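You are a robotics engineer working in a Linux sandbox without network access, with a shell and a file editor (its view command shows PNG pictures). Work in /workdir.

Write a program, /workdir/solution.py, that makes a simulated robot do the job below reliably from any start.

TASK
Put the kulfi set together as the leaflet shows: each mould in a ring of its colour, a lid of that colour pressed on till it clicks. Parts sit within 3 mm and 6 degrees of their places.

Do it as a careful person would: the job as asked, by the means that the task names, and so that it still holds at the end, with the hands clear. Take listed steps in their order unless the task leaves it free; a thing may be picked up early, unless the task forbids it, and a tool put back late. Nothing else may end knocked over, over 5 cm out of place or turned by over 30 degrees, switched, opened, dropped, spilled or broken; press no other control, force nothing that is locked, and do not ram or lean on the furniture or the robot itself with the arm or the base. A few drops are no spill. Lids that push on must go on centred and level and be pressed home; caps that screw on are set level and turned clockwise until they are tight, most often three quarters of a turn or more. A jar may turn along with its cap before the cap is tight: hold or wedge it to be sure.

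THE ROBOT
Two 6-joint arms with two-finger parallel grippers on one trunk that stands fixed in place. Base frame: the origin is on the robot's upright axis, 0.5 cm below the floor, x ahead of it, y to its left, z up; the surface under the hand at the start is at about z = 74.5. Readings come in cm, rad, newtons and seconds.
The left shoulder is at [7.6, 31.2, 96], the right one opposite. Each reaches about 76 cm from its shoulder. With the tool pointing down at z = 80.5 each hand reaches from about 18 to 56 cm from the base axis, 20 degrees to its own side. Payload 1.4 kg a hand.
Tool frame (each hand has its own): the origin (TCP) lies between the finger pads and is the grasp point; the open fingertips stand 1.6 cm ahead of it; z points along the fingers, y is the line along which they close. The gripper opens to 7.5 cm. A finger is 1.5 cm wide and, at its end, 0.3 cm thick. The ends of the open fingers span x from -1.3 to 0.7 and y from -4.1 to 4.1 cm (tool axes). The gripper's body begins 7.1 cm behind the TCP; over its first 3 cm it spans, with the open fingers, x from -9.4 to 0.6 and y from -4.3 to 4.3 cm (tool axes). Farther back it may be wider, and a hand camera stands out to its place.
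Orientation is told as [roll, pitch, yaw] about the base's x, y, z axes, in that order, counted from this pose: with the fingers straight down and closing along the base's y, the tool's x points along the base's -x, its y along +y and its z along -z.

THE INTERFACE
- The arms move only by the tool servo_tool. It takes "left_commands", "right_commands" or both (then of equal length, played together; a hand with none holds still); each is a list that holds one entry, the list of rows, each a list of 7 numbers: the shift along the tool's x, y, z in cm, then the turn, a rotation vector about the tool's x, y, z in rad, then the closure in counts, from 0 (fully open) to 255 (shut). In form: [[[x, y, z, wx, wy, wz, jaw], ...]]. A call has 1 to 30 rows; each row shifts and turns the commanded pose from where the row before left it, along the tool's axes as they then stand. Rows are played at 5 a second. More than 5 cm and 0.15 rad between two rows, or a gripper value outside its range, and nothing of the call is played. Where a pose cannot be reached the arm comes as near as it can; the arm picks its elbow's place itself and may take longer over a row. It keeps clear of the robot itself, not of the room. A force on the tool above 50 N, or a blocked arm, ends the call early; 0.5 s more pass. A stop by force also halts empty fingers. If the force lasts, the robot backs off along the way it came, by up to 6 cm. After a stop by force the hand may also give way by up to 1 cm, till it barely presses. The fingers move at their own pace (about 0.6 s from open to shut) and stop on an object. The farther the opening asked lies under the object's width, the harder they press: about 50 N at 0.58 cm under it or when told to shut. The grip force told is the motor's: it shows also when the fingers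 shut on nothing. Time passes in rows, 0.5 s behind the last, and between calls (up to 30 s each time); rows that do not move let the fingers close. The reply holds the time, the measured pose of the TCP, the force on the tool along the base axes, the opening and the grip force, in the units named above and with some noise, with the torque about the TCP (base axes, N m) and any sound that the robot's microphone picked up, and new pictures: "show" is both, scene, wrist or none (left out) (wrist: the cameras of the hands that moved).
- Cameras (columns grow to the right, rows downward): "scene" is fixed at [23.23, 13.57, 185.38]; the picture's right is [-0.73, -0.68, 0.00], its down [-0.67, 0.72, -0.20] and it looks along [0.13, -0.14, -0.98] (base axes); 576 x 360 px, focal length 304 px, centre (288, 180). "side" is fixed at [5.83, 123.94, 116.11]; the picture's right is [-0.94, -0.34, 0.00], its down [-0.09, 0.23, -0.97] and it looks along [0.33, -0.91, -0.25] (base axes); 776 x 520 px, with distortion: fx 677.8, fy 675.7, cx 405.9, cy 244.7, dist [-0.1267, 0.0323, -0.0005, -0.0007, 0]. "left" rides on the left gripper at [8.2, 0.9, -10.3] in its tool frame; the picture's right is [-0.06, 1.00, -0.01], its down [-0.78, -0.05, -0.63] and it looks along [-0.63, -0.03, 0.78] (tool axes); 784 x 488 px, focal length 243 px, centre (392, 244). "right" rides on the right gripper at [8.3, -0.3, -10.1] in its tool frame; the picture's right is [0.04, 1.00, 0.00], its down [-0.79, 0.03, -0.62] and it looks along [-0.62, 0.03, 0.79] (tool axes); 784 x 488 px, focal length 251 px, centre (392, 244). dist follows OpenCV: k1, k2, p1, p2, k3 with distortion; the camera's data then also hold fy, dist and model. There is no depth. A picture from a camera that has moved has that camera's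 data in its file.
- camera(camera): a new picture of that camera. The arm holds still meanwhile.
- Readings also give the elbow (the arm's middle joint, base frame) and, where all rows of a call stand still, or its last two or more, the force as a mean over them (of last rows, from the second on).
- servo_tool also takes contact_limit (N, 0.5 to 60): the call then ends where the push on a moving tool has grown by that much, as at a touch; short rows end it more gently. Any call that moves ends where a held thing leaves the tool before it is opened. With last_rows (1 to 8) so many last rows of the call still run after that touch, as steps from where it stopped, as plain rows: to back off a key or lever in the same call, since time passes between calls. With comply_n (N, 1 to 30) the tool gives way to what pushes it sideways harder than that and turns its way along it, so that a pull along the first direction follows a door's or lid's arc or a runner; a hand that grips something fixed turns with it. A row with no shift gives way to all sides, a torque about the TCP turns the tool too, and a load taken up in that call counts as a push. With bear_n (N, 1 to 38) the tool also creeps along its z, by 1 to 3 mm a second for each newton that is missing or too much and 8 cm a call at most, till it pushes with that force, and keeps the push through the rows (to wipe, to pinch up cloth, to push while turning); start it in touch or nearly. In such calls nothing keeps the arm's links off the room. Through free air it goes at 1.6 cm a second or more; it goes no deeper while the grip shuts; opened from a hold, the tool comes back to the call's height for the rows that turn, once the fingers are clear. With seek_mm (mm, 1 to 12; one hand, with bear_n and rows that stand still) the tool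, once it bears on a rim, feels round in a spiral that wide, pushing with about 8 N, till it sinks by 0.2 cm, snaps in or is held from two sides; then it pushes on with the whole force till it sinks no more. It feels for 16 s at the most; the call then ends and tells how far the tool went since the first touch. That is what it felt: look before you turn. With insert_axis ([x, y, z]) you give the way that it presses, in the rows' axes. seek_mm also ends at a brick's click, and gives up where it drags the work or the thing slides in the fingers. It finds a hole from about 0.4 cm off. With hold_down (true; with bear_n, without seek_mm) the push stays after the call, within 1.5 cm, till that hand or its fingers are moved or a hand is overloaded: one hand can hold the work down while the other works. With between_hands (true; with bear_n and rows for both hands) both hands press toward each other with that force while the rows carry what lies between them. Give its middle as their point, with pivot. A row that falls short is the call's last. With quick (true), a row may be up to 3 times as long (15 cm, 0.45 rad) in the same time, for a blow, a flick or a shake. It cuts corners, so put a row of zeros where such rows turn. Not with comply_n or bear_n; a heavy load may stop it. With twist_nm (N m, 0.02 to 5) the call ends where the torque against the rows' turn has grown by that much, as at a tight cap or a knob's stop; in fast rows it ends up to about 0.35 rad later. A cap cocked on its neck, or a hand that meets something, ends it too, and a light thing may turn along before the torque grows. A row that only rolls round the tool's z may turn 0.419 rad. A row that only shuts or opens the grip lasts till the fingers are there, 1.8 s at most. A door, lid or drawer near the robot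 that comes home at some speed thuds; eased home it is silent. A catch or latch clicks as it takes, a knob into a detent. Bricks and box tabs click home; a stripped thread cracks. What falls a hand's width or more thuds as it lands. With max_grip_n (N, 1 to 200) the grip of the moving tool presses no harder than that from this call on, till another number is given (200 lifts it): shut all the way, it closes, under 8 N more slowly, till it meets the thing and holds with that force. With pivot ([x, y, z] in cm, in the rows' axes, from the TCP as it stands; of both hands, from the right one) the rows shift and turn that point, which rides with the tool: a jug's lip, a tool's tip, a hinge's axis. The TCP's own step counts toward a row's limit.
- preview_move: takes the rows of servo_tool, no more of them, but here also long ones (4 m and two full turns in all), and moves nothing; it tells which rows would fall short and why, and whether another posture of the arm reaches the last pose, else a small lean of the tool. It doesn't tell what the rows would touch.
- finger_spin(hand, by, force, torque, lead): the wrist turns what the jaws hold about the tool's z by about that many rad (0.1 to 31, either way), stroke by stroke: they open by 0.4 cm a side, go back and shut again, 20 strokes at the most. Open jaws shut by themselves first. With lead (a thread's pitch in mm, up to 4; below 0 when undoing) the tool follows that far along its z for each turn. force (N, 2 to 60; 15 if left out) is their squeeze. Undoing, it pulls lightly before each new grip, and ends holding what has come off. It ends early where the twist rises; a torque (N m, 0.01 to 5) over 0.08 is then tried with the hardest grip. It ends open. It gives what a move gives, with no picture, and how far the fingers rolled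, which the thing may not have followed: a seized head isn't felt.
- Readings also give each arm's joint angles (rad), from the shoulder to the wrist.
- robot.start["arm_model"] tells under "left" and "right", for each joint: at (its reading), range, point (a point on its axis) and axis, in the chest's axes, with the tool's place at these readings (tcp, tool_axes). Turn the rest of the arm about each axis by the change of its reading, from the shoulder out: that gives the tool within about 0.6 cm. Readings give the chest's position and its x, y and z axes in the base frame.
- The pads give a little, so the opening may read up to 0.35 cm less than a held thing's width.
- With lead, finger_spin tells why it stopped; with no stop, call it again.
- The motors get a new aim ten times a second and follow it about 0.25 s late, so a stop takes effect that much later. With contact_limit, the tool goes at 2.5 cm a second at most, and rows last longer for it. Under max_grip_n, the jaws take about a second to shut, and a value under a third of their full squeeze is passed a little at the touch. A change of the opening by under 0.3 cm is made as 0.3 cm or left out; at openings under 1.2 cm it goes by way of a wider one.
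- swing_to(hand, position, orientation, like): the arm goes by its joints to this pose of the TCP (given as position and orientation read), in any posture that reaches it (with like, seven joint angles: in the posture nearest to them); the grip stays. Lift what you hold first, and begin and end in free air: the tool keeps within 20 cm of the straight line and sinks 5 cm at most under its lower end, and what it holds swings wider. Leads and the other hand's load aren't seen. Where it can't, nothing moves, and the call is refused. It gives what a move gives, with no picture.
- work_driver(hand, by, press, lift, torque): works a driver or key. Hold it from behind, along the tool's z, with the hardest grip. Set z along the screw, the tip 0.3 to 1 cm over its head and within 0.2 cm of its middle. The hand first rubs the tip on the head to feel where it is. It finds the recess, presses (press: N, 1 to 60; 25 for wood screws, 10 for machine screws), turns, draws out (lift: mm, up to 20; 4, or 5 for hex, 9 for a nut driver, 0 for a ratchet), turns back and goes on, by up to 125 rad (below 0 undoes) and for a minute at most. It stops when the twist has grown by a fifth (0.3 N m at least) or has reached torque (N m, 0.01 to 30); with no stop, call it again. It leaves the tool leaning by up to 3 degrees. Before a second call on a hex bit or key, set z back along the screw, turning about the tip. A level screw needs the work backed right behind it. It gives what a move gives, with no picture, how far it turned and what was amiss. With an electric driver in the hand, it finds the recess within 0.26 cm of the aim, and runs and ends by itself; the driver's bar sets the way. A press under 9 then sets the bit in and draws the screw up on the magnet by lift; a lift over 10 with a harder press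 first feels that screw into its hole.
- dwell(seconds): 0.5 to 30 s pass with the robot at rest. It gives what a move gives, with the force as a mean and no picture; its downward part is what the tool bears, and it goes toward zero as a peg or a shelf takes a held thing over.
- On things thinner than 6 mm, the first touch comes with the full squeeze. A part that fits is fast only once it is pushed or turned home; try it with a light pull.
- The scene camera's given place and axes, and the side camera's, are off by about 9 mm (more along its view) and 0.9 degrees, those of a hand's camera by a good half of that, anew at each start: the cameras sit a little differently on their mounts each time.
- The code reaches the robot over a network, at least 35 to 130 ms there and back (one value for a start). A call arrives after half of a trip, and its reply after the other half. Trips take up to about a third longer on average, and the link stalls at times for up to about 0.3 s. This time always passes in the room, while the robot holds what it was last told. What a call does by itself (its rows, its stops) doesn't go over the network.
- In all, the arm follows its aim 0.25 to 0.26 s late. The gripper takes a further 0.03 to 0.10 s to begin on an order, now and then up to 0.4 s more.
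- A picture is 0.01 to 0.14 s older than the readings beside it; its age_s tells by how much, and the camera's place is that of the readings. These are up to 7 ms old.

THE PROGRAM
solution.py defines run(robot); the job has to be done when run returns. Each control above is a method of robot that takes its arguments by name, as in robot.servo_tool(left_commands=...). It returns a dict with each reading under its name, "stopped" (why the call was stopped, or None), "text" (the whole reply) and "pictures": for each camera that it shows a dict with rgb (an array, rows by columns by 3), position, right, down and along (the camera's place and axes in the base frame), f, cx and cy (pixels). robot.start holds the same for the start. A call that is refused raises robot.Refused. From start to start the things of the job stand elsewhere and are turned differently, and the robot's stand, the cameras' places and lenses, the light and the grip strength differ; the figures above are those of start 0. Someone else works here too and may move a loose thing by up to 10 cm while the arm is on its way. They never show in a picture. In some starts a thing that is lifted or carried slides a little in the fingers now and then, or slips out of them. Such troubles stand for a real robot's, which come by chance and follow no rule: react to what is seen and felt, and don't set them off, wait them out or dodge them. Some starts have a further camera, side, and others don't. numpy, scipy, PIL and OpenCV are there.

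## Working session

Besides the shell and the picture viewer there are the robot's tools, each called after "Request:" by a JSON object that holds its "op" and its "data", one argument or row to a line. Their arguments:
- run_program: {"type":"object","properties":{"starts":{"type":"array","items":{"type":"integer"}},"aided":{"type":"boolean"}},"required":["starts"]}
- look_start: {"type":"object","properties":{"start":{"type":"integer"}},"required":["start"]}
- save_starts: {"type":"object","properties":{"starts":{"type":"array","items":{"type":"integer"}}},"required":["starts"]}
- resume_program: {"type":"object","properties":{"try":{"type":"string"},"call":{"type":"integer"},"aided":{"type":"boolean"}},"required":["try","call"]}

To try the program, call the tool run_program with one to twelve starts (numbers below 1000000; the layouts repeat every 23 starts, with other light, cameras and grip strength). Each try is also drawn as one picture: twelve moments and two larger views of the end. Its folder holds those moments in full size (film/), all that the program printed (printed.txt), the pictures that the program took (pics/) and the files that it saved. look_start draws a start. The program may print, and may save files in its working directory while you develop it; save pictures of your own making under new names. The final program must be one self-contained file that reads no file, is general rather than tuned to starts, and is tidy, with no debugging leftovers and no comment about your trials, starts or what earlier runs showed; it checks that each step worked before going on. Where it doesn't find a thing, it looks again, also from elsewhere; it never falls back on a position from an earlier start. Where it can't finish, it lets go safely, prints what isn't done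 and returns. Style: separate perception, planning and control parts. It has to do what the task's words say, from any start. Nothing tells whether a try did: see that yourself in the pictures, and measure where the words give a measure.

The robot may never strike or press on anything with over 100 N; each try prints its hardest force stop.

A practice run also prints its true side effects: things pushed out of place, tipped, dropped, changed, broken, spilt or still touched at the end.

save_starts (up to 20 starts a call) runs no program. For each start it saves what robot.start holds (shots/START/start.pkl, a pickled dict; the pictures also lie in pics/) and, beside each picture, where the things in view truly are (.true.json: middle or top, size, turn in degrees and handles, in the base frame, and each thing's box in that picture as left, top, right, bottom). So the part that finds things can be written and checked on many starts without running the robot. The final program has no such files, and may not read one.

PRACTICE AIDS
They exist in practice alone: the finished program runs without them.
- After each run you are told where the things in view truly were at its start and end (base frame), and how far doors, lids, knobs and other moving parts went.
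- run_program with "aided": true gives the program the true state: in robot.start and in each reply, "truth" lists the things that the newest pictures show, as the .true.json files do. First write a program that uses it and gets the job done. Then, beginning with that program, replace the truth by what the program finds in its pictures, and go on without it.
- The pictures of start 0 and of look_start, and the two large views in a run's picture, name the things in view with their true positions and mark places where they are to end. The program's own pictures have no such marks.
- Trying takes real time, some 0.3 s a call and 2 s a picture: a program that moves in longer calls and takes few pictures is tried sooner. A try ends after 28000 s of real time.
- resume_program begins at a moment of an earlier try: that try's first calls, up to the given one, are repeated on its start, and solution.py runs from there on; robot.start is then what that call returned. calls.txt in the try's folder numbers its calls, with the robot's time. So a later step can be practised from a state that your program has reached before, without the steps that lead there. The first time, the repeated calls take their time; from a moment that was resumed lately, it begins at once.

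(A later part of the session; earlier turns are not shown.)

```bash
cd /workdir && ls && wc -l src/*.py dev.py lib.py && cat build.sh && cat src/a_head.py src/b_world.py
```

```text
build.sh
dev.py
ed.py
exp
lib.py
o1
o2
pics
runs
shots
solution.py
src
start0
tools.py
v
  152 src/a_head.py
  202 src/b_world.py
  626 src/c_see.py
  335 src/d_plan.py
  164 src/e_control.py
  261 src/f_job.py
   73 dev.py
   12 lib.py
 1825 total
#!/bin/sh
cd /workdir; cat src/*.py > solution.py; [ "$1" = final ] || cat dev.py >> solution.py; python -c "import ast;ast.parse(open('solution.py').read())" && wc -l solution.py
"""Put the kulfi set together: moulds into the rings of their colour, then lids on till they click.

Parts of this file: geometry, world model, perception, planning, control, the job.
Lengths are in cm, angles in rad, poses are 4 x 4 matrices in the base frame.
"""
import itertools
from collections import Counter
from dataclasses import dataclass

import cv2
import numpy as np
from scipy import ndimage
from scipy.spatial.transform import Rotation

HANDS = {"left": 1, "right": -1}
UP = np.array([0.0, 0.0, 1.0])
DEG = np.pi / 180


# ======================================================================================
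# Geometry
# ======================================================================================

def unit(vectors):
    return vectors / np.maximum(np.linalg.norm(vectors, axis=-1, keepdims=True), 1e-20)


def turn(vector):
    return cv2.Rodrigues(np.asarray(vector, float))[0]


def turn_vector(matrix):
    return Rotation.from_matrix(matrix).as_rotvec()


def pose(rotation=np.eye(3), position=(0, 0, 0)):
    result = np.eye(4)
    result[:3, :3], result[:3, 3] = rotation, position
    return result


def inverse(frame):
    return pose(frame[:3, :3].T, -frame[:3, :3].T @ frame[:3, 3])


def apply(frame, points):
    return np.asarray(points) @ frame[:3, :3].T + frame[:3, 3]


def shifted(frame, shift):
    return pose(frame[:3, :3], frame[:3, 3] + shift)


def nudged(frame, twist):
    """The frame shifted by twist[:3] and turned about its own origin by twist[3:]."""
    return pose(turn(twist[3:]) @ frame[:3, :3], frame[:3, 3] + twist[:3])


def twist_between(start, end):
    return np.r_[end[:3, 3] - start[:3, 3], turn_vector(end[:3, :3] @ start[:3, :3].T)]


def swing(start, end):
    """The shortest turn that takes one unit vector to another."""
    axis = np.cross(start, end)
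    return turn(unit(axis) * np.arctan2(np.linalg.norm(axis), start @ end))


def lean_of(frame):
    return float(np.arccos(np.clip(frame[2, 2], -1, 1)))


def bearing(vector):
    return float(np.arctan2(vector[1], vector[0]))


def ramp(value, low, high):
    return np.clip((value - low) / (high - low), 0, 1)


FINGERS_DOWN = np.diag([-1.0, 1.0, -1.0])


def hand_turn(heading, tilt):
    """Tool axes with the fingers closing level and tilted from straight down toward a heading."""
    return turn(UP * heading) @ turn([0, -tilt, 0]) @ FINGERS_DOWN


class Kinematics:
    """One arm's chain of six joints, as the robot describes it."""

    JOINTS = [0, 1, 3, 4, 5, 6]
    LEAST_ELBOW_BEND = 0.42

    def __init__(self, start, hand):
        model = start["arm_model"][hand]
        chest = pose(np.array(start["chest axes"]).T, start["chest position"])
        self.home = np.array(model["at"])[self.JOINTS]
        self.low, self.high = np.array(model["range"])[self.JOINTS].T + [[0.08], [-0.08]]
        self.low[2] = self.LEAST_ELBOW_BEND
        self.points = apply(chest, np.array(model["point"])[self.JOINTS])
        axes = np.array(model["axis"])[self.JOINTS] @ chest[:3, :3].T
        self.axes = axes / np.linalg.norm(axes, axis=1, keepdims=True)
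        tool = Rotation.from_matrix(chest[:3, :3] @ np.array(model["tool_axes"]).T)
        self.home_tool = pose(tool.as_matrix(), apply(chest, model["tcp"]))
        self.foot = self.points[0]

    def chain(self, joints):
        """The tool's pose, and a point on and the direction of each joint's axis."""
        rotation, shift = np.eye(3), np.zeros(3)
        points, axes = np.empty((6, 3)), np.empty((6, 3))
        for i, angle in enumerate(joints - self.home):
            points[i], axes[i] = rotation @ self.points[i] + shift, rotation @ self.axes[i]
            rotation = rotation @ turn(self.axes[i] * angle)
            shift = points[i] - rotation @ self.points[i]
        return pose(rotation, shift) @ self.home_tool, points, axes

    def tool(self, joints):
        return self.chain(joints)[0]

    def jacobian(self, joints):
        tool, points, axes = self.chain(joints)
        return tool, np.hstack([np.cross(axes, tool[:3, 3] - points), axes]).T

    def solve(self, target, seed=None):
        """Joint angles that give the tool pose, whatever their limits, or None."""
        if seed is None:
            yaw = bearing(target[:3, 3] - self.foot) - bearing(self.points[1] - self.foot)
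            seed = [self.home[0] + yaw * self.axes[0, 2], 0.6, 1.4, 0.7, np.pi / 2, 0.0]
        joints = np.array(seed, float)
        for _ in range(16):
            tool, jacobian = self.jacobian(joints)
            error = twist_between(tool, target)
            if np.abs(error).max() < 1e-4:
                return joints
            step = np.linalg.lstsq(jacobian, error, rcond=None)[0]
            joints += step * min(1.0, 0.5 / np.abs(step).max())
            if joints[2] < 0.02:
                break
        return None

    def reach(self, target, seed=None):
        """Joint angles that give the tool pose well within their limits, or None."""
        joints = self.solve(target, seed)
        if joints is None or np.any(joints < self.low) or np.any(joints > self.high):
            return None
        return joints

    def polar(self, angle, radius, height, tilt, twist=0.0):
        """A tool pose told by bearing and distance from the arm's foot."""
        place = self.foot[:2] + radius * np.array([np.cos(angle), np.sin(angle)])
        return pose(hand_turn(angle + twist, tilt), [*place, height])


# ======================================================================================
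# World model
# ======================================================================================

# Hue, half width of the hue band, least saturation.
COLOURS = {"pink": (338, 22, 0.22), "yellow": (42, 13, 0.56), "green": (122, 30, 0.26)}

# The set's proportions; its size is measured at each start.
STAND_HALF = np.array([11.0, 7.0])
STAND_HEIGHT = 4.5
RING_PITCH = 6.984
MOULD_HEIGHT, MOULD_RADIUS = 8.716, 2.197
LID_HEIGHT, LID_RADIUS, LID_SKIRT, KNOB_RADIUS = 2.765, 2.538, 1.055, 0.715
HEIGHTS = {"ring": STAND_HEIGHT, "mould": MOULD_HEIGHT, "lid": LID_HEIGHT}
SEAT_HEIGHT = {"mould": 0.73, "lid": MOULD_HEIGHT - 0.8}

# Convex bodies of revolution, each a list of (radius, height).
PROFILES = {
    "ring": [[(2.887, STAND_HEIGHT - 0.09), (2.887, STAND_HEIGHT)]],
    "mould": [[(1.35, 0), (1.85, 3.6), (MOULD_RADIUS, 6.844), (MOULD_RADIUS, MOULD_HEIGHT)]],
    "lid": [[(LID_RADIUS, 0), (LID_RADIUS, LID_SKIRT)],
            [(KNOB_RADIUS, LID_SKIRT), (KNOB_RADIUS, LID_HEIGHT)]],
}
RING_PLACES = [RING_PITCH * np.array([column, row]) for column in (-1, 0, 1) for row in (0.5, -0.5)]
PARTS_PER_COLOUR = 2

# How far a part's axis leans when it lies on its side, and leans from which it falls upright.
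LYING_LEAN = {"mould": 83 * DEG, "lid": 137 * DEG}
RIGHTING_LEANS = {"mould": [0.0], "lid": np.array([0, 20, 38, 52]) * DEG}

# A finger's outline as its camera sees it, in tool axes, y counted outward from the pad.
FINGER_EDGE = np.array([[-2.65, 0.03, -0.7], [-0.64, -0.02, 1.45], [0.35, 0.02, 1.55],
                        [0.44, 0.26, 1.6], [0.49, 0.73, -1.24], [0.56, 1.94, -4.3]])
FINGER_ROOT = np.array([[1.4, 0, -6.8], [1.0, 2.4, -6.8], [0.7, 2.4, -5.5], [-6.5, 0, -6.8]])

TABLE_GUESS = 74.5
WORK_AREA = np.array([[15.0, -68.0], [86.0, 72.0]])


class Node:
    """A frame that hangs on another one. A fit may move it by basis @ slack, in its own axes."""

    def __init__(self, rest, parent=None):
        self.rest, self.parent = rest, parent
        self.basis, self.slack = np.zeros((6, 6)), np.zeros(6)

    @property
    def frame(self):
        twist = self.basis @ self.slack
        own = self.rest @ pose(turn(twist[3:]), twist[:3])
        return own if self.parent is None else self.parent.frame @ own

    @property
    def place(self):
        return self.frame[:3, 3]

    def lineage(self):
        return [self] + (self.parent.lineage() if self.parent else [])

    def loosen(self, doubts, pivot=0.0):
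        """Go back to rest; allow shifts, and turns about a height on its z, of about these sizes."""
        self.basis, self.slack = np.diag(np.asarray(doubts, float)), np.zeros(6)
        self.basis[:3, 3:] = np.cross(UP * pivot, self.basis[3:, 3:].T).T
        return self

    def hang(self, parent, frame=None):
        """Come to rest on a parent, at the given pose or else at the present one."""
        frame = self.frame if frame is None else frame
        self.parent, self.slack = parent, np.zeros_like(self.slack)
        self.rest = frame if parent is None else inverse(parent.frame) @ frame
        return self

    def settle(self):
        return self.hang(self.parent)


class Body(Node):
    """A ring, mould or lid. Its z is its axis; its origin is its foot, for a ring on the table."""

    def __init__(self, kind, colour, rest, parent):
        super().__init__(rest, parent)
        self.kind, self.colour = kind, colour
        self.clicked = False   # a lid has been heard to snap on
        self.askew = False     # it is on its seat, but not as it should be
        self.doubted = False   # it has been looked for once because a picture lacked it
        self.fumbles = 0       # setbacks since it was gripped

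    def __str__(self):
        return f"{self.colour} {self.kind}"

    @property
    def seated(self):
        return isinstance(self.parent, Body)

    @property
    def middle(self):
        return PROFILES[self.kind][0][-1][1] / 2

    @property
    def centre(self):
        return apply(self.frame, UP * self.middle)

    @property
    def stray(self):
        """Whether a loose part lies otherwise than upright on the table."""
        return lean_of(self.rest) > DEG or abs(self.rest[2, 3]) > 0.01

    def loosen_on_table(self, doubt):
        """Let it slide on the table; a stray part may also lie a little otherwise."""
        if self.stray:
            return self.loosen([doubt] * 3 + [doubt / 5] * 2 + [0], self.middle)
        return self.loosen([doubt, doubt, 0, 0, 0, 0])

    def loosen_in_hand(self, share):
        """Let it slide along the pads, and swing about the place where they hold it."""
        doubts = np.array([0.3, 0.08, 0.3, 1.5 * DEG, 4 * DEG, 0])
        return self.loosen(share * doubts, HEIGHTS[self.kind] - 1.0)

    def loosen_in_seat(self, lean):
        return self.loosen(np.array([2, 2, 4, 1, 1, 0]) * lean, self.middle)


class World:
    """Where everything is believed to be."""

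    def __init__(self):
        self.scale = 1.0
        self.table = Node(pose(position=UP * TABLE_GUESS))
        self.stand = Node(pose(), self.table)
        self.bodies = []
        self.clutter = None

    @property
    def level(self):
        return self.table.place[2]

    def of(self, kind, colour=None):
        return [b for b in self.bodies if b.kind == kind and colour in (None, b.colour)]

    def load_of(self, node):
        return next((b for b in self.bodies if b.parent is node), None)

    def root(self, body):
        """The stand for whatever sits in it, else the body itself."""
        return self.stand if self.stand in body.lineage() else body

    def loose(self):
        return [b for b in self.bodies if b.parent is self.table]

    def missing(self):
        return [(kind, colour) for kind in ("mould", "lid") for colour in COLOURS
                if len(self.of(kind, colour)) < PARTS_PER_COLOUR]

    def forget(self, body):
        self.bodies = [b for b in self.bodies if body not in b.lineage()]

    def seat(self, kind):
        """Where a part of this kind rests, seen from the ring or mould that carries it."""
        return pose(position=UP * SEAT_HEIGHT[kind] * self.scale)

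    def surface(self, kind):
        return np.concatenate([lathe(profile) for profile in PROFILES[kind]]) * self.scale

    def resting_pose(self, kind, heading, lean):
        """A part that leans toward a heading, with its middle over the origin, touching z = 0."""
        rotation = turn(UP * heading) @ turn([0, lean, 0])
        points = self.surface(kind) @ rotation.T
        return pose(rotation, [*-points.mean(0)[:2], -points[:, 2].min()])

    def profiles(self, body):
        """The body's convex pieces, without what is hidden inside the stand."""
        first = int(body.kind == "mould" and body.seated)
        return [np.array(profile[first:]) * self.scale for profile in PROFILES[body.kind]]

    def stand_corners(self):
        corners = [(*(STAND_HALF * signs), z) for signs in itertools.product((-1, 1), repeat=2)
                   for z in (0, STAND_HEIGHT)]
        return apply(self.stand.frame, np.array(corners) * self.scale)

    def resize(self, scale):
        for body in self.bodies:
            if self.stand in body.lineage():
                body.rest[:3, 3] *= scale / self.scale
        self.scale = scale


def grid_over(area, step):
    """The centres of square cells over a rectangle, indexed by x and then y."""
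    return np.stack(np.meshgrid(*(np.arange(low, high, step) for low, high in area.T),
                                indexing="ij"), axis=-1)


def lathe(profile, count=64):
    angles = np.arange(count) * 2 * np.pi / count
    circle = np.column_stack([np.cos(angles), np.sin(angles), np.zeros(count)])
    return np.concatenate([circle * radius + UP * height for radius, height in profile])


def on_finger(points, side, width):
    return (points + [0, width / 2, 0]) * [1, side, 1]
```

```bash
cd /workdir && cat src/c_see.py
```

```text
# ======================================================================================
# Perception: pictures and edges
# ======================================================================================

def sample(image, pixels):
    """The image's values at any array of (column, row) places; zero outside of it."""
    flat = np.clip(pixels.reshape(-1, 2), -9, 9999).astype(np.float32)
    count = len(flat)
    padded = np.resize(flat, (count // 512 + 1, 512, 2))
    values = cv2.remap(image, padded, None, cv2.INTER_LINEAR)
    return values.reshape(-1, *image.shape[2:])[:count].reshape(*pixels.shape[:-1], *image.shape[2:])


def camera_pose(picture):
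    axes = np.column_stack([picture["right"], picture["down"], picture["along"]])
    return pose(Rotation.from_matrix(axes).as_matrix(), picture["position"])


class Shot:
    """A picture, its camera's pose, and how much each pixel looks like each of the set's colours.

    The camera hangs on a carrier node, which is what a fit corrects.
    """

    def __init__(self, picture, carrier, mount=pose()):
        self.carrier, self.mount = carrier, mount
        self.focal = picture["f"]
        self.centre = np.array([picture["cx"], picture["cy"]]) - 0.5
        rgb = np.asarray(picture["rgb"], np.float32) / 255
        pixels = rgb[::4, ::4].reshape(-1, 3)
        grey = pixels[(pixels.min(1) > 0.72 * pixels.max(1)) & (pixels.max(1) > 0.12)]
        cast = np.median(grey / grey.mean(1, keepdims=True), axis=0) if len(grey) else 1
        self.rgb = rgb / cast
        self.light = self.rgb ** 2.2
        hue, saturation, value = cv2.split(
            cv2.cvtColor(cv2.GaussianBlur(self.rgb, (0, 0), 0.7), cv2.COLOR_RGB2HSV))
        saturation = saturation * value / (value + 0.02)
        self.likeness = {
            colour: (ramp(-abs((hue - middle + 180) % 360 - 180), -band - 4, -band + 4)
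                     * ramp(saturation, least - 0.08, least + 0.08)).astype(np.float32)
            for colour, (middle, band, least) in COLOURS.items()}
        self.lit = (value > 0.09).astype(np.float32)
        self.clear = np.zeros(hue.shape, np.float32)
        self.clear[3:-3, 3:-3] = 1

    @property
    def frame(self):
        return self.carrier.frame @ self.mount

    def pixels(self, seen):
        return self.centre + self.focal * seen[..., :2] / np.maximum(seen[..., 2:], 1e-3)

    def project(self, points):
        return self.pixels(apply(inverse(self.frame), points))

    def blot(self, mask, points, margin=1):
        """Set the mask to zero where the points' convex hull shows."""
        seen = apply(inverse(self.frame), points)
        if seen[:, 2].min() > 1:
            hull = cv2.convexHull(np.round(self.pixels(seen)).astype(np.int32))
            cv2.fillConvexPoly(mask, hull, 0)
            if margin:
                cv2.polylines(mask, [hull], True, 0, 2 * margin)

    def hide_gripper(self, width):
        self.clear[3:-3, 3:-3] = 1
        body = np.array(list(itertools.product((-9.4, 1.4), (-6.2, 6.2), (-6.5, -12))))
        fingers = [on_finger(np.vstack([FINGER_EDGE, FINGER_ROOT]), side, width) for side in (-1, 1)]
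        for points in (body, *fingers):
            self.blot(self.clear, apply(self.carrier.frame, points), margin=3)


def find_edges(likeness, rgb, pixels, normals, reach):
    """How far along each normal the likeness steps down, and whether it does so at all."""
    steps = np.arange(-reach - 3, reach + 3.01, 0.5)
    lines = sample(likeness, pixels[:, None] + steps[:, None] * normals[:, None])
    kernel = np.float32([[1, 1, 1, 1, 1, 0.5, 0, -0.5, -1, -1, -1, -1, -1]]) / 5.5
    drops, steps = cv2.filter2D(lines, -1, kernel)[:, 6:-6], steps[6:-6]
    best = np.argmax(drops * (1 - 0.4 * (steps / reach) ** 2), axis=1)
    offsets, found = steps[best], drops[np.arange(len(best)), best] > 0.5
    fine = np.arange(-2.5, 2.51, 0.25)
    for _ in range(2):
        lines = sample(rgb, pixels[:, None] + (offsets[:, None] + fine)[..., None] * normals[:, None])
        contrast = lines[:, :3].mean(1) - lines[:, -3:].mean(1)
        slope = np.maximum(np.einsum("nkc,nc->nk", -np.diff(lines, axis=1), contrast), 0) ** 2
        offsets = offsets + slope @ (fine[1:] - 0.125) / (slope.sum(1) + 1e-20)
    return offsets, found


@dataclass
class Outline:
    """Points along the part of a piece's outline that should show as an edge."""
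    body: Body
    points: np.ndarray
    pixels: np.ndarray
    normals: np.ndarray


COMPASS = lathe([(1, 0)], 24)[:, :2]


def trace(points, seen, pixels, spacing=3.0):
    """Evenly spaced points and outward normals round the points' convex hull in a picture."""
    first = cv2.convexHull(pixels.astype(np.float32), returnPoints=False)[:, 0]
    second = np.roll(first, -1)
    sides = pixels[second] - pixels[first]
    lengths = np.linalg.norm(sides, axis=1) + 1e-9
    starts = np.r_[0, np.cumsum(lengths)]
    stops = np.linspace(0, starts[-1], int(np.clip(starts[-1] / spacing, 16, 160)), endpoint=False)
    side = np.searchsorted(starts, stops, "right") - 1
    a, b, share = first[side], second[side], (stops - starts[side]) / lengths[side]
    share = share * seen[a, 2] / (share * seen[a, 2] + (1 - share) * seen[b, 2])
    return points[a] + share[:, None] * (points[b] - points[a]), unit(sides[side, ::-1] * [1, -1])


def outlines(world, shot):
    """The edges that the shot should show: not hidden, and not against the body's own colour."""
    camera = shot.frame
    to_camera = inverse(camera)
    pieces = []
    for body in world.bodies:
        frame = body.frame
        distance = 0 if shot.carrier in body.lineage() else np.linalg.norm((frame - camera)[:2, 3])
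        for profile in world.profiles(body):
            points = apply(frame, lathe(profile))
            seen = apply(to_camera, points)
            if seen[:, 2].min() > 2:
                pixels = shot.pixels(seen)
                pieces.append((body, distance, (pixels @ COMPASS.T).max(0), points, seen, pixels))
    beside_stand = shot.clear.copy()
    shot.blot(beside_stand, world.stand_corners())
    stand_distance = np.linalg.norm((world.stand.place - camera[:3, 3])[:2])
    result = []
    for body, distance, extent, *projected in pieces:
        points, normals = trace(*projected)
        pixels = shot.pixels(apply(to_camera, points))
        behind_stand = body.parent is world.table and distance > stand_distance
        shows = sample(beside_stand if behind_stand else shot.clear, pixels) > 0.99
        if distance == 0:
            shows &= sample(shot.lit, pixels - 3 * normals) > 0.5
        covers = [e for b, d, e, *_ in pieces
                  if e is not extent and (b.colour == body.colour or d < distance)]
        if covers and shows.any():
            shows &= ((pixels @ COMPASS.T)[:, None] > np.array(covers) + 2).any(2).all(1)
        if shows.any():
            result.append(Outline(body, points[shows], pixels[shows], normals[shows]))
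    return result


def measure(shot, outline, reach):
    return find_edges(shot.likeness[outline.body.colour], shot.light,
                      outline.pixels, outline.normals, reach)


def evidence(world, shots):
    """For each body and the stand, with what it carries: edge points that are met, and are due."""
    counts = {node: np.zeros(2) for node in (*world.bodies, world.stand)}
    for shot in shots:
        for outline in outlines(world, shot):
            offsets, found = measure(shot, outline, 3)
            for node in counts.keys() & outline.body.lineage():
                counts[node] += [np.sum(found & (abs(offsets) < 1.5)), len(found)]
    return counts


def confirmed(count, share=0.55):
    return count[1] >= 10 and count[0] > share * count[1]


def refuted(count):
    return count[1] >= 20 and count[0] < 0.3 * count[1]


# ======================================================================================
# Perception: fitting the world to pictures
# ======================================================================================

def best_twist(score, doubts, rounds=4, tries=400):
    """Random search for the twist that scores best; the score takes turn matrices and shifts."""
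    random, best = np.random.default_rng(0), np.zeros(6)
    for shrink in 0.5 ** np.arange(rounds):
        twists = best + shrink * np.asarray(doubts) * random.normal(size=(tries, 6))
        twists[0] = best
        scores = score(Rotation.from_rotvec(twists[:, 3:]).as_matrix(), twists[:, None, :3])
        best = twists[np.argmax(scores)]
    return best


def align(world, shot, doubts, rounds=3):
    """Roughly move a shot's carrier so that the bodies' outlines fall on their colours."""
    camera, to_carrier = shot.frame, inverse(shot.carrier.frame)
    probes = {}
    for outline in outlines(world, shot):
        if shot.carrier not in outline.body.lineage():
            outward = 0.4 * outline.normals[::3] @ camera[:3, :2].T
            pair = np.stack([outline.points[::3] - outward, outline.points[::3] + outward], axis=1)
            probes.setdefault(outline.body.colour, []).append(apply(to_carrier, pair.reshape(-1, 3)))

    def score(turns, shifts):
        total = np.zeros(len(turns))
        for colour, points in probes.items():
            seen = apply(inverse(shot.mount), (np.concatenate(points) - shifts) @ turns)
            values = sample(shot.likeness[colour], shot.pixels(seen))
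            total += (values[:, ::2] * (1.3 - values[:, 1::2])).sum(1)
        return total

    twist = best_twist(score, doubts, rounds)
    shot.carrier.slack += np.linalg.lstsq(shot.carrier.basis, twist, rcond=None)[0]


def adjust(world, shots, nodes, reaches, scale_doubt=0.0):
    """Move the given nodes, and perhaps the set's size, till the outlines lie on the edges."""
    slacks = list({id(node.slack): node.slack for node in nodes}.values())
    ends = np.cumsum([len(slack) for slack in slacks])
    columns = {id(slack): np.arange(end - len(slack), end) for slack, end in zip(slacks, ends)}
    size = ends[-1] + 1
    for reach in reaches:
        noise = max(0.6, reach / 3)
        normal = np.eye(size)
        pull = -np.concatenate([*slacks, [(world.scale - 1) / scale_doubt if scale_doubt else 0]])
        for shot in shots:
            camera = shot.frame
            for outline in outlines(world, shot):
                offsets, found = measure(shot, outline, reach)
                seen = apply(inverse(camera), outline.points)
                depthward = -(outline.normals * seen[:, :2]).sum(1) / seen[:, 2]
                gradient = (np.column_stack([outline.normals, depthward])
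                            * shot.focal / seen[:, 2:]) @ camera[:3, :3].T
                lineage = outline.body.lineage()
                growth = (outline.points - world.root(outline.body).place) * scale_doubt / world.scale
                blocks, where = [(gradient * growth).sum(1, keepdims=True)], [[size - 1]]
                for node in set(lineage) ^ set(shot.carrier.lineage()):
                    if id(node.slack) in columns:
                        frame = node.frame
                        push = gradient @ frame[:3, :3] * (1 if node in lineage else -1)
                        lever = apply(inverse(frame), outline.points)
                        blocks.append(np.hstack([push, np.cross(lever, push)]) @ node.basis)
                        where.append(columns[id(node.slack)])
                jacobian, where = np.hstack(blocks), np.concatenate(where)
                weights = found / (noise + offsets ** 2 / (4 * noise)) ** 2
                normal[np.ix_(where, where)] += jacobian.T @ (jacobian * weights[:, None])
                pull[where] += jacobian.T @ (weights * offsets)
        step = np.linalg.solve(normal, pull)
        for slack in slacks:
            slack += step[columns[id(slack)]]
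        world.resize(world.scale + step[-1] * scale_doubt)


def find_mount(shots, width):
    """The hand camera's true pose in the tool's axes, from where the fingers show in its pictures."""
    shade = np.mean([np.log(shot.rgb.mean(2) + 0.03) for shot in shots], axis=0)
    soft, brightness = cv2.GaussianBlur(shade, (0, 0), 2), np.dstack([np.exp(shade)] * 3)
    lens, told = shots[0], shots[0].mount
    along = np.concatenate([i + np.arange(1, n) / n for i, n in enumerate((15, 5, 3, 9, 11))])
    points, ahead = (
        np.concatenate([on_finger(np.column_stack(
            [np.interp(along + side * lead, np.arange(6), c) for c in FINGER_EDGE.T]), side, width)
            for side in (-1, 1)]) for lead in (0, 0.02))

    def view(mount):
        pixels = lens.pixels(apply(inverse(mount), points))
        return pixels, unit((lens.pixels(apply(inverse(mount), ahead)) - pixels)[:, ::-1] * [1, -1])

    def contrast(_, shifts):
        pixels, outward = lens.pixels(apply(inverse(told), points - shifts)), 3 * view(told)[1]
        return (sample(soft, pixels + outward) - sample(soft, pixels - outward)).mean(1)

    doubts = np.array([0.5] * 3 + [0.5 * DEG] * 3)
    twist = best_twist(contrast, [0.6] * 3 + [0] * 3, tries=1500)
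    for reach in (5, 3, 2, 2, 2):
        pixels, normals = view(nudged(told, twist))
        offsets, found = find_edges(-2 * shade, brightness, pixels, normals, reach)
        jacobian = np.column_stack([((view(nudged(told, twist + step))[0] - pixels) * normals).sum(1)
                                    for step in 1e-4 * np.eye(6)]) / 1e-4
        weights = found / (0.4 + offsets ** 2 / reach ** 2) ** 2
        twist = twist + np.linalg.solve(
            jacobian.T @ (jacobian * weights[:, None]) + np.diag(doubts ** -2),
            jacobian.T @ (weights * offsets) - twist * doubts ** -2)
    return nudged(told, twist)


# ======================================================================================
# Perception: finding things
# ======================================================================================

SEARCH_STEP = 0.5
SEARCH_GRID = grid_over(WORK_AREA, SEARCH_STEP)
PROBE_COMPASS = lathe([(1, 0)], 12)[:, :2]


def blot_bodies(world, shot, mask, margin):
    for body in world.bodies:
        for profile in world.profiles(body):
            shot.blot(mask, apply(body.frame, lathe(profile, 16)), margin)


def shape_scores(shots, masks, colour, profile, origins, axes):
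    """How well a coloured body of revolution explains the shots at each of many poses, up to 1."""
    radii, heights = profile.T
    axes = np.broadcast_to(axes, origins.shape)[:, None]
    total, count = np.zeros(len(origins)), np.full(len(origins), 2.0)
    for shot, mask in zip(shots, masks):
        camera = shot.frame
        rays = origins + axes[:, 0] * heights.mean() - camera[:3, 3]
        across = unit(np.cross(rays, axes[:, 0] + 1e-3))
        outward = PROBE_COMPASS @ np.stack([across, unit(np.cross(rays, across))], axis=1)
        axial = (outward * axes).sum(2, keepdims=True)
        radial = outward - axial * axes
        rim = np.argmax(axial * heights + np.linalg.norm(radial, axis=2, keepdims=True) * radii, axis=2)
< truncated lines 312-328 >
...shots:
        pixels = shot.project(middles)
        nearby = cv2.dilate(shot.likeness[colour], np.ones((15, 15), np.uint8))
        votes, voters = votes + sample(nearby, pixels), voters + sample(shot.clear, pixels)
    likely = votes > 0.4 * voters + 0.1
    scores = np.zeros(likely.shape, np.float32)
    if likely.any():
        scores[likely] = shape_scores(shots, masks, colour, profile,
                                      cells[likely] + rest[:3, 3], rest[:3, 2])
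    return scores


def search_near(world, shots, masks, body, spread):
    """Move a loosened body to where its shape shows best, within so many times its doubts."""
    random, base = np.random.default_rng(0), body.parent.frame @ body.rest
    for shrink in 0.5 ** np.arange(5):
        slacks = body.slack + shrink * spread * random.normal(size=(1200, 6))
        slacks[0] = body.slack
        twists = slacks @ body.basis.T
        axes = Rotation.from_rotvec(twists[:, 3:]).apply(UP) @ base[:3, :3].T
        scores = shape_scores(shots, masks, body.colour, world.profiles(body)[0],
                              apply(base, twists[:, :3]), axes)
        body.slack = slacks[np.argmax(scores - 0.01 * np.linalg.norm(slacks, axis=1))]
    return body


def find_stand(world, shots):
    """Search the table for the pattern of rings, with whatever is known to sit in them."""
    masks, rings = [shot.clear for shot in shots], world.of("ring")

    def ring_map(colour, ring=None):
        stack = [(r, z + (b.place - ring.place)[2]) for b in world.bodies if ring in b.lineage()
                 for r, z in world.profiles(b)[0]] or PROFILES["ring"][0]
        scores = score_map(world, shots, masks, colour, np.array(stack))
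        return cv2.GaussianBlur(np.maximum(scores, 0), (0, 0), 0.7)

    if rings:
        layouts, scales = [[(r.colour, ring_map(r.colour, r)) for r in rings]], [world.scale]
    else:
        maps = [(colour, ring_map(colour)) for colour in COLOURS]
        layouts = [[column for column in order for _ in range(PARTS_PER_COLOUR)]
                   for order in itertools.permutations(maps)]
        scales = [0.93, 1.0, 1.07]
    near_rings = ndimage.maximum_filter(np.max([m for _, m in layouts[0]], axis=0), 17) > 0.2
    cells = np.argwhere(near_rings)
    if not len(cells):
        return False
    best = (0,)
    yaws = bearing(world.stand.frame[:, 0]) if rings else -90 * DEG
    for layout, scale, yaw in itertools.product(layouts, scales, yaws + np.arange(-90, 90, 4) * DEG):
        offsets = np.array(RING_PLACES) @ turn(UP * yaw)[:2, :2].T * scale / SEARCH_STEP
        scores = np.mean([sample(scores, (cells + offset)[:, ::-1])
                          for (_, scores), offset in zip(layout, offsets)], axis=0)
        if scores.max() > best[0]:
            best = (scores.max(), layout, scale, yaw, SEARCH_GRID[tuple(cells[scores.argmax()])])
    if best[0] < 0.25:
        return False
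    _, layout, world.scale, yaw, place = best
    world.stand.hang(world.table, pose(turn(UP * yaw), [*place, world.level]))
    if not rings:
        world.bodies += [Body("ring", colour, pose(position=[*spot * world.scale, 0]), world.stand)
                         for (colour, _), spot in zip(layout, RING_PLACES)]
    return True


def resting_candidates(world, shots, masks, kind, colour, toppled):
    """Parts that may stand, or also lie, on the table."""
    profile, attitudes = np.array(PROFILES[kind][0]) * world.scale, [(0, 0)]
    if toppled:
        attitudes += [(0, np.pi)] + [(angle * DEG, LYING_LEAN[kind]) for angle in range(0, 360, 15)]
    for heading, lean in attitudes:
        rest = world.resting_pose(kind, heading, lean)
        scores = score_map(world, shots, masks, colour, profile, rest)
        for cell in SEARCH_GRID[(scores > 0.3) & (scores == ndimage.maximum_filter(scores, 7))]:
            from_stand = apply(inverse(world.stand.frame), [*cell, 0])[:2]
            if np.any(abs(from_stand) > STAND_HALF * world.scale):
                yield Body(kind, colour, shifted(rest, [*cell, 0]), world.table)


def perched_candidates(world, shots, masks, kind, colour):
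    """Parts that may lie anyhow on or against something, where most shots show their colour."""
    cells = grid_over(WORK_AREA, 1.0).reshape(-1, 2)
    points = np.concatenate([np.column_stack([cells, np.full(len(cells), z)]) for z in range(1, 13)])
    shown, due = 0, 1.5
    for shot, mask in zip(shots, masks):
        pixels = shot.project(points + UP * world.level)
        shown, due = shown + sample(shot.likeness[colour] * mask, pixels), due + sample(mask, pixels)
    middle = np.median(points[np.argsort(shown / due)[-9:]], axis=0)
    for heading, lean in [(0, 0)] + [(angle, 70) for angle in range(0, 360, 60)]:
        part = Body(kind, colour, world.resting_pose(kind, heading * DEG, lean * DEG), world.table)
        part.rest[:3, 3] = middle - part.rest[:3, 2] * part.middle
        search_near(world, shots, masks, part.loosen([1.2] * 3 + [0.4, 0.4, 0], part.middle), 1).settle()
        if lean_of(part.rest) < 100 * DEG:
            yield part


def find_parts(world, shots, toppled=False, perched=False):
    """Add the missing parts that the shots show, clearest first, and return them."""
    def unexplained():
        masks = [shot.clear.copy() for shot in shots]
        for shot, mask in zip(shots, masks):
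            blot_bodies(world, shot, mask, margin=0)
        return masks

    def score(body):
        frame = body.frame
        return shape_scores(shots, masks, body.colour, world.profiles(body)[0],
                            frame[None, :3, 3], frame[:3, 2])[0] - 0.04 * body.stray

    def has_room(body):
        return all(np.linalg.norm(other.centre - body.centre) > 3.5 for other in world.loose())

    masks, candidates, found = unexplained(), [], []
    for kind, colour in world.missing():
        if perched:
            candidates += perched_candidates(world, shots, masks, kind, colour)
        else:
            candidates += resting_candidates(world, shots, masks, kind, colour, toppled)
    while True:
        wanted = world.missing()
        candidates = [c for c in candidates if (c.kind, c.colour) in wanted and has_room(c)]
        scores = [score(candidate) for candidate in candidates]
        if not candidates or max(scores) < 0.42:
            return found
        found.append(candidates[int(np.argmax(scores))])
        world.bodies.append(found[-1])
        masks = unexplained()


def calibrate(world, overhead, sidelong):
    """Find the set, and with it its size, the table's height and the errors of arms and cameras."""
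    if not find_stand(world, [overhead]):
        return False
    shots = [overhead, *sidelong]
    nodes = [overhead.carrier.loosen([0.6, 0.6, 1.2] + [0.6 * DEG] * 3),
             world.table.loosen([0, 0, 1, 0, 0, 0]), world.stand.loosen([3, 3, 0, 0, 0, 0.3])]
    adjust(world, [overhead], nodes, (3, 2, 2), scale_doubt=0.05)
    for shot in sidelong:
        nodes += shot.carrier.loosen([0.08] * 3 + [0.25 * DEG] * 3).lineage()
        align(world, shot, [0.7] * 3 + [3 * DEG] * 3, rounds=5)
    adjust(world, shots, nodes, (6, 5, 4, 3, 2), scale_doubt=0.05)
    nodes += [part.loosen_on_table(2) for part in find_parts(world, shots)]
    adjust(world, shots, nodes, (5, 4, 3, 2, 2), scale_doubt=0.05)
    for node in (world.table, world.stand, *world.bodies):
        node.settle()
    return True


CAMERA_DOUBTS = [0.3] * 3 + [0.7 * DEG] * 3


def refresh(world, overhead, sidelong):
    """Find again what has been moved or lost. Tells whether everything is accounted for."""
    shots, many_views = [overhead, *sidelong], len(sidelong) > 1

    def fit():
        things = [world.stand.loosen([1, 1, 0, 0, 0, 0.1])]
        things += [part.loosen_on_table(1.0) for part in world.loose()]
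        adjust(world, shots, things + [shot.carrier.loosen(CAMERA_DOUBTS) for shot in sidelong],
               (6, 5, 4, 3, 2, 2))
        for node in things:
            node.settle()
        return evidence(world, shots)

    def weed(counts):
        for part in world.loose():
            if counts[part][1] >= 10 and not confirmed(counts[part]) or part.stray and not many_views:
                world.forget(part)
            elif lean_of(part.rest) < 8 * DEG and part.rest[2, 3] < 0.4:
                part.rest = pose(position=part.rest[:3, 3] * [1, 1, 0])

    if not confirmed(fit()[world.stand], 0.62):
        find_stand(world, shots)
    weed(fit())
    if find_parts(world, shots, toppled=True):
        weed(fit())
    if many_views and find_parts(world, shots, perched=True):
        weed(fit())
    return confirmed(fit()[world.stand]) and not world.missing()


def held_pose(tool, part):
    """Where a part lies once the pads have centred it, with its y along the tool's."""
    local = inverse(tool) @ part
    axis = unit(local[:3, 2] * [1, 0, 1])
    return tool @ pose(np.column_stack([np.cross([0, 1, 0], axis), [0, 1, 0], axis]),
                       local[:3, 3] * [1, 0, 1])


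def track(world, shot, target, unsure=None, slide=1.0):
    """Correct the poses of the hand, its load and what it sees by one picture from the hand.

    Seated parts are taken to sit as they should, but for the unsure one. Slide scales how far
    the load is expected to lie from where it was last seen.
    """
    load = world.load_of(shot.carrier)
    vital = [node for node in (target and world.root(target), load, unsure) if node]

    def fit(spread, lost=()):
        nodes = [shot.carrier.loosen(CAMERA_DOUBTS), world.stand.loosen([0.3, 0.3, 0, 0, 0, DEG])]
        for body in world.bodies:
            if body is load:
                nodes.append(body.loosen_in_hand(1.0 if body in lost else slide))
            elif body.seated:
                nodes.append(body.loosen_in_seat((3 if body is unsure else 0.7) * DEG))
            elif body.parent is world.table:
                nodes.append(body.loosen_on_table(0.4 if body is target else 0.2))
        align(world, shot, [spread] * 3 + [0.7 * DEG] * 3)
        for body in {load, unsure} & set(lost):
            search_near(world, [shot], [shot.clear], body, spread=3)
        adjust(world, [shot], nodes, (round(20 * spread), 7, 5, 4, 3, 2, 2))
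        return evidence(world, [shot])

    def merit(counts):
        return sum(counts[node][0] / (counts[node][1] + 5) for node in vital)

    counts = fit(0.35)
    lost = [node for node in vital if not confirmed(counts[node], 0.75)]
    if lost:
        wider = fit(1.0, lost)
        counts = wider if merit(wider) > merit(counts) + 0.1 else fit(0.35)
    for node in vital:
        if confirmed(counts[node]) and node is not unsure:
            node.settle()
    return counts


def check_seat(world, shot, part):
    """Fit a seated part freely and note whether it sits askew. Returns the evidence for it."""
    count = track(world, shot, part, unsure=part)[part]
    proper = part.parent.frame @ world.seat(part.kind)
    off = inverse(proper) @ part.frame
    part.askew = confirmed(count, 0.7) and not part.clicked and (lean_of(off) > 5 * DEG or off[2, 3] > 0.45)
    part.hang(part.parent, part.frame if part.askew else proper)
    return count


class Clutter:
    """The room taken by other things: what the cameras could not see the bare table through."""

    AREA = np.array([[0.0, -80.0], [100.0, 80.0]])
    LAYER, LOW, TALLEST = 2, 10, 28
    TRUNK = (17.5, 47.0, 90.0)

    def __init__(self, world, overhead, sidelong):
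        cells = grid_over(self.AREA, 1.0)
        layers = np.arange(self.LAYER, self.TALLEST + 1, self.LAYER)
        points = np.stack([np.dstack([cells, np.full(cells.shape[:2], world.level + height)])
                           for height in layers], axis=2)
        free, seen = [], []
        for shot in (overhead, *sidelong):
            unknown = np.ones_like(shot.clear)
            blot_bodies(world, shot, unknown, margin=5)
            shot.blot(unknown, world.stand_corners(), margin=6)
            bare, pixels = self.bare_table(world, shot, unknown), shot.project(points)
            telling = shot.clear if shot is overhead else shot.clear * unknown
            free.append(sample(bare * telling, pixels))
            seen.append(sample(telling, pixels))
        empty = (sum(free) > 0.55 * sum(seen)) | (free[0] > 0.5) & (sum(free) > 0.3 * sum(seen))
        rooted = self.LAYER * (np.cumsum(empty, axis=2) < 2).sum(2) * (empty[..., :3].sum(2) < 2)
        low = (layers * (~empty & (free[0] < 0.5)))[..., layers <= self.LOW].max(2)
        self.heights = np.maximum(rooted, low).astype(float)
        from_stand = abs(apply(inverse(world.stand.frame), points[:, :, 0])[..., :2])
        self.heights[(from_stand < STAND_HALF * world.scale + 2).all(2)] = 0
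        for body in world.loose():
            self.heights[np.linalg.norm(cells - body.place[:2], axis=2) < 4] = 0
        self.heights = ndimage.grey_opening(self.heights, size=3)
        front, side, top = self.TRUNK
        self.heights[(cells[..., 0] < front + 5) & (abs(cells[..., 1]) < side - 8)] = 0
        self.heights[(cells[..., 0] < front) & (abs(cells[..., 1]) < side)] = top - world.level
        taken = np.arange(45) < self.heights[..., None]
        self.distance = ndimage.distance_transform_edt(~taken) - ndimage.distance_transform_edt(taken)
        self.origin = np.array([*self.AREA[0], world.level])

    @staticmethod
    def bare_table(world, shot, unknown):
        """The pixels that show smooth stretches of the table top, plain or with a pale stain."""
        soft = cv2.GaussianBlur(shot.rgb, (0, 0), 1.0)
        shade = np.log(soft + 0.02)
        front = grid_over(np.array([[26.0, -45.0], [70.0, 50.0]]), 1.5).reshape(-1, 2)
        pixels = shot.project(np.column_stack([front, np.full(len(front), world.level)]))
        shades = sample(shade, pixels)[sample(shot.clear * unknown, pixels) > 0.99]
        shades = shades[np.ptp(shades, axis=1) < 0.25]
        if len(shades) < 50:
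            return np.zeros_like(shot.clear)
        shades = shades[shades.mean(1) < np.percentile(shades.mean(1), 25) + 0.4]
        shade -= np.median(shades, axis=0)
        grey = shade.mean(2)
        smooth = abs(grey - cv2.GaussianBlur(grey, (0, 0), 2)) < 0.04
        plain = (np.ptp(shade, axis=2) < 0.14) & (abs(grey) < 0.36)
        hue, saturation, _ = cv2.split(cv2.cvtColor(soft, cv2.COLOR_RGB2HSV))
        stained = (abs(hue - 44) < 12) & (saturation < 0.52) & (grey > 0.1) & (saturation > 0.3 * grey)
        bare = (plain & (smooth | ndimage.binary_dilation(stained, iterations=5))) | stained
        labels, _ = ndimage.label(ndimage.binary_opening(bare | (unknown == 0), iterations=3))
        return ((labels > 0) & (np.bincount(labels.ravel()) > 1500)[labels]).astype(np.float32)

    def clearance(self, points):
        return ndimage.map_coordinates(self.distance, np.moveaxis(points - self.origin, -1, 0),
                                       order=1, mode="nearest")
```

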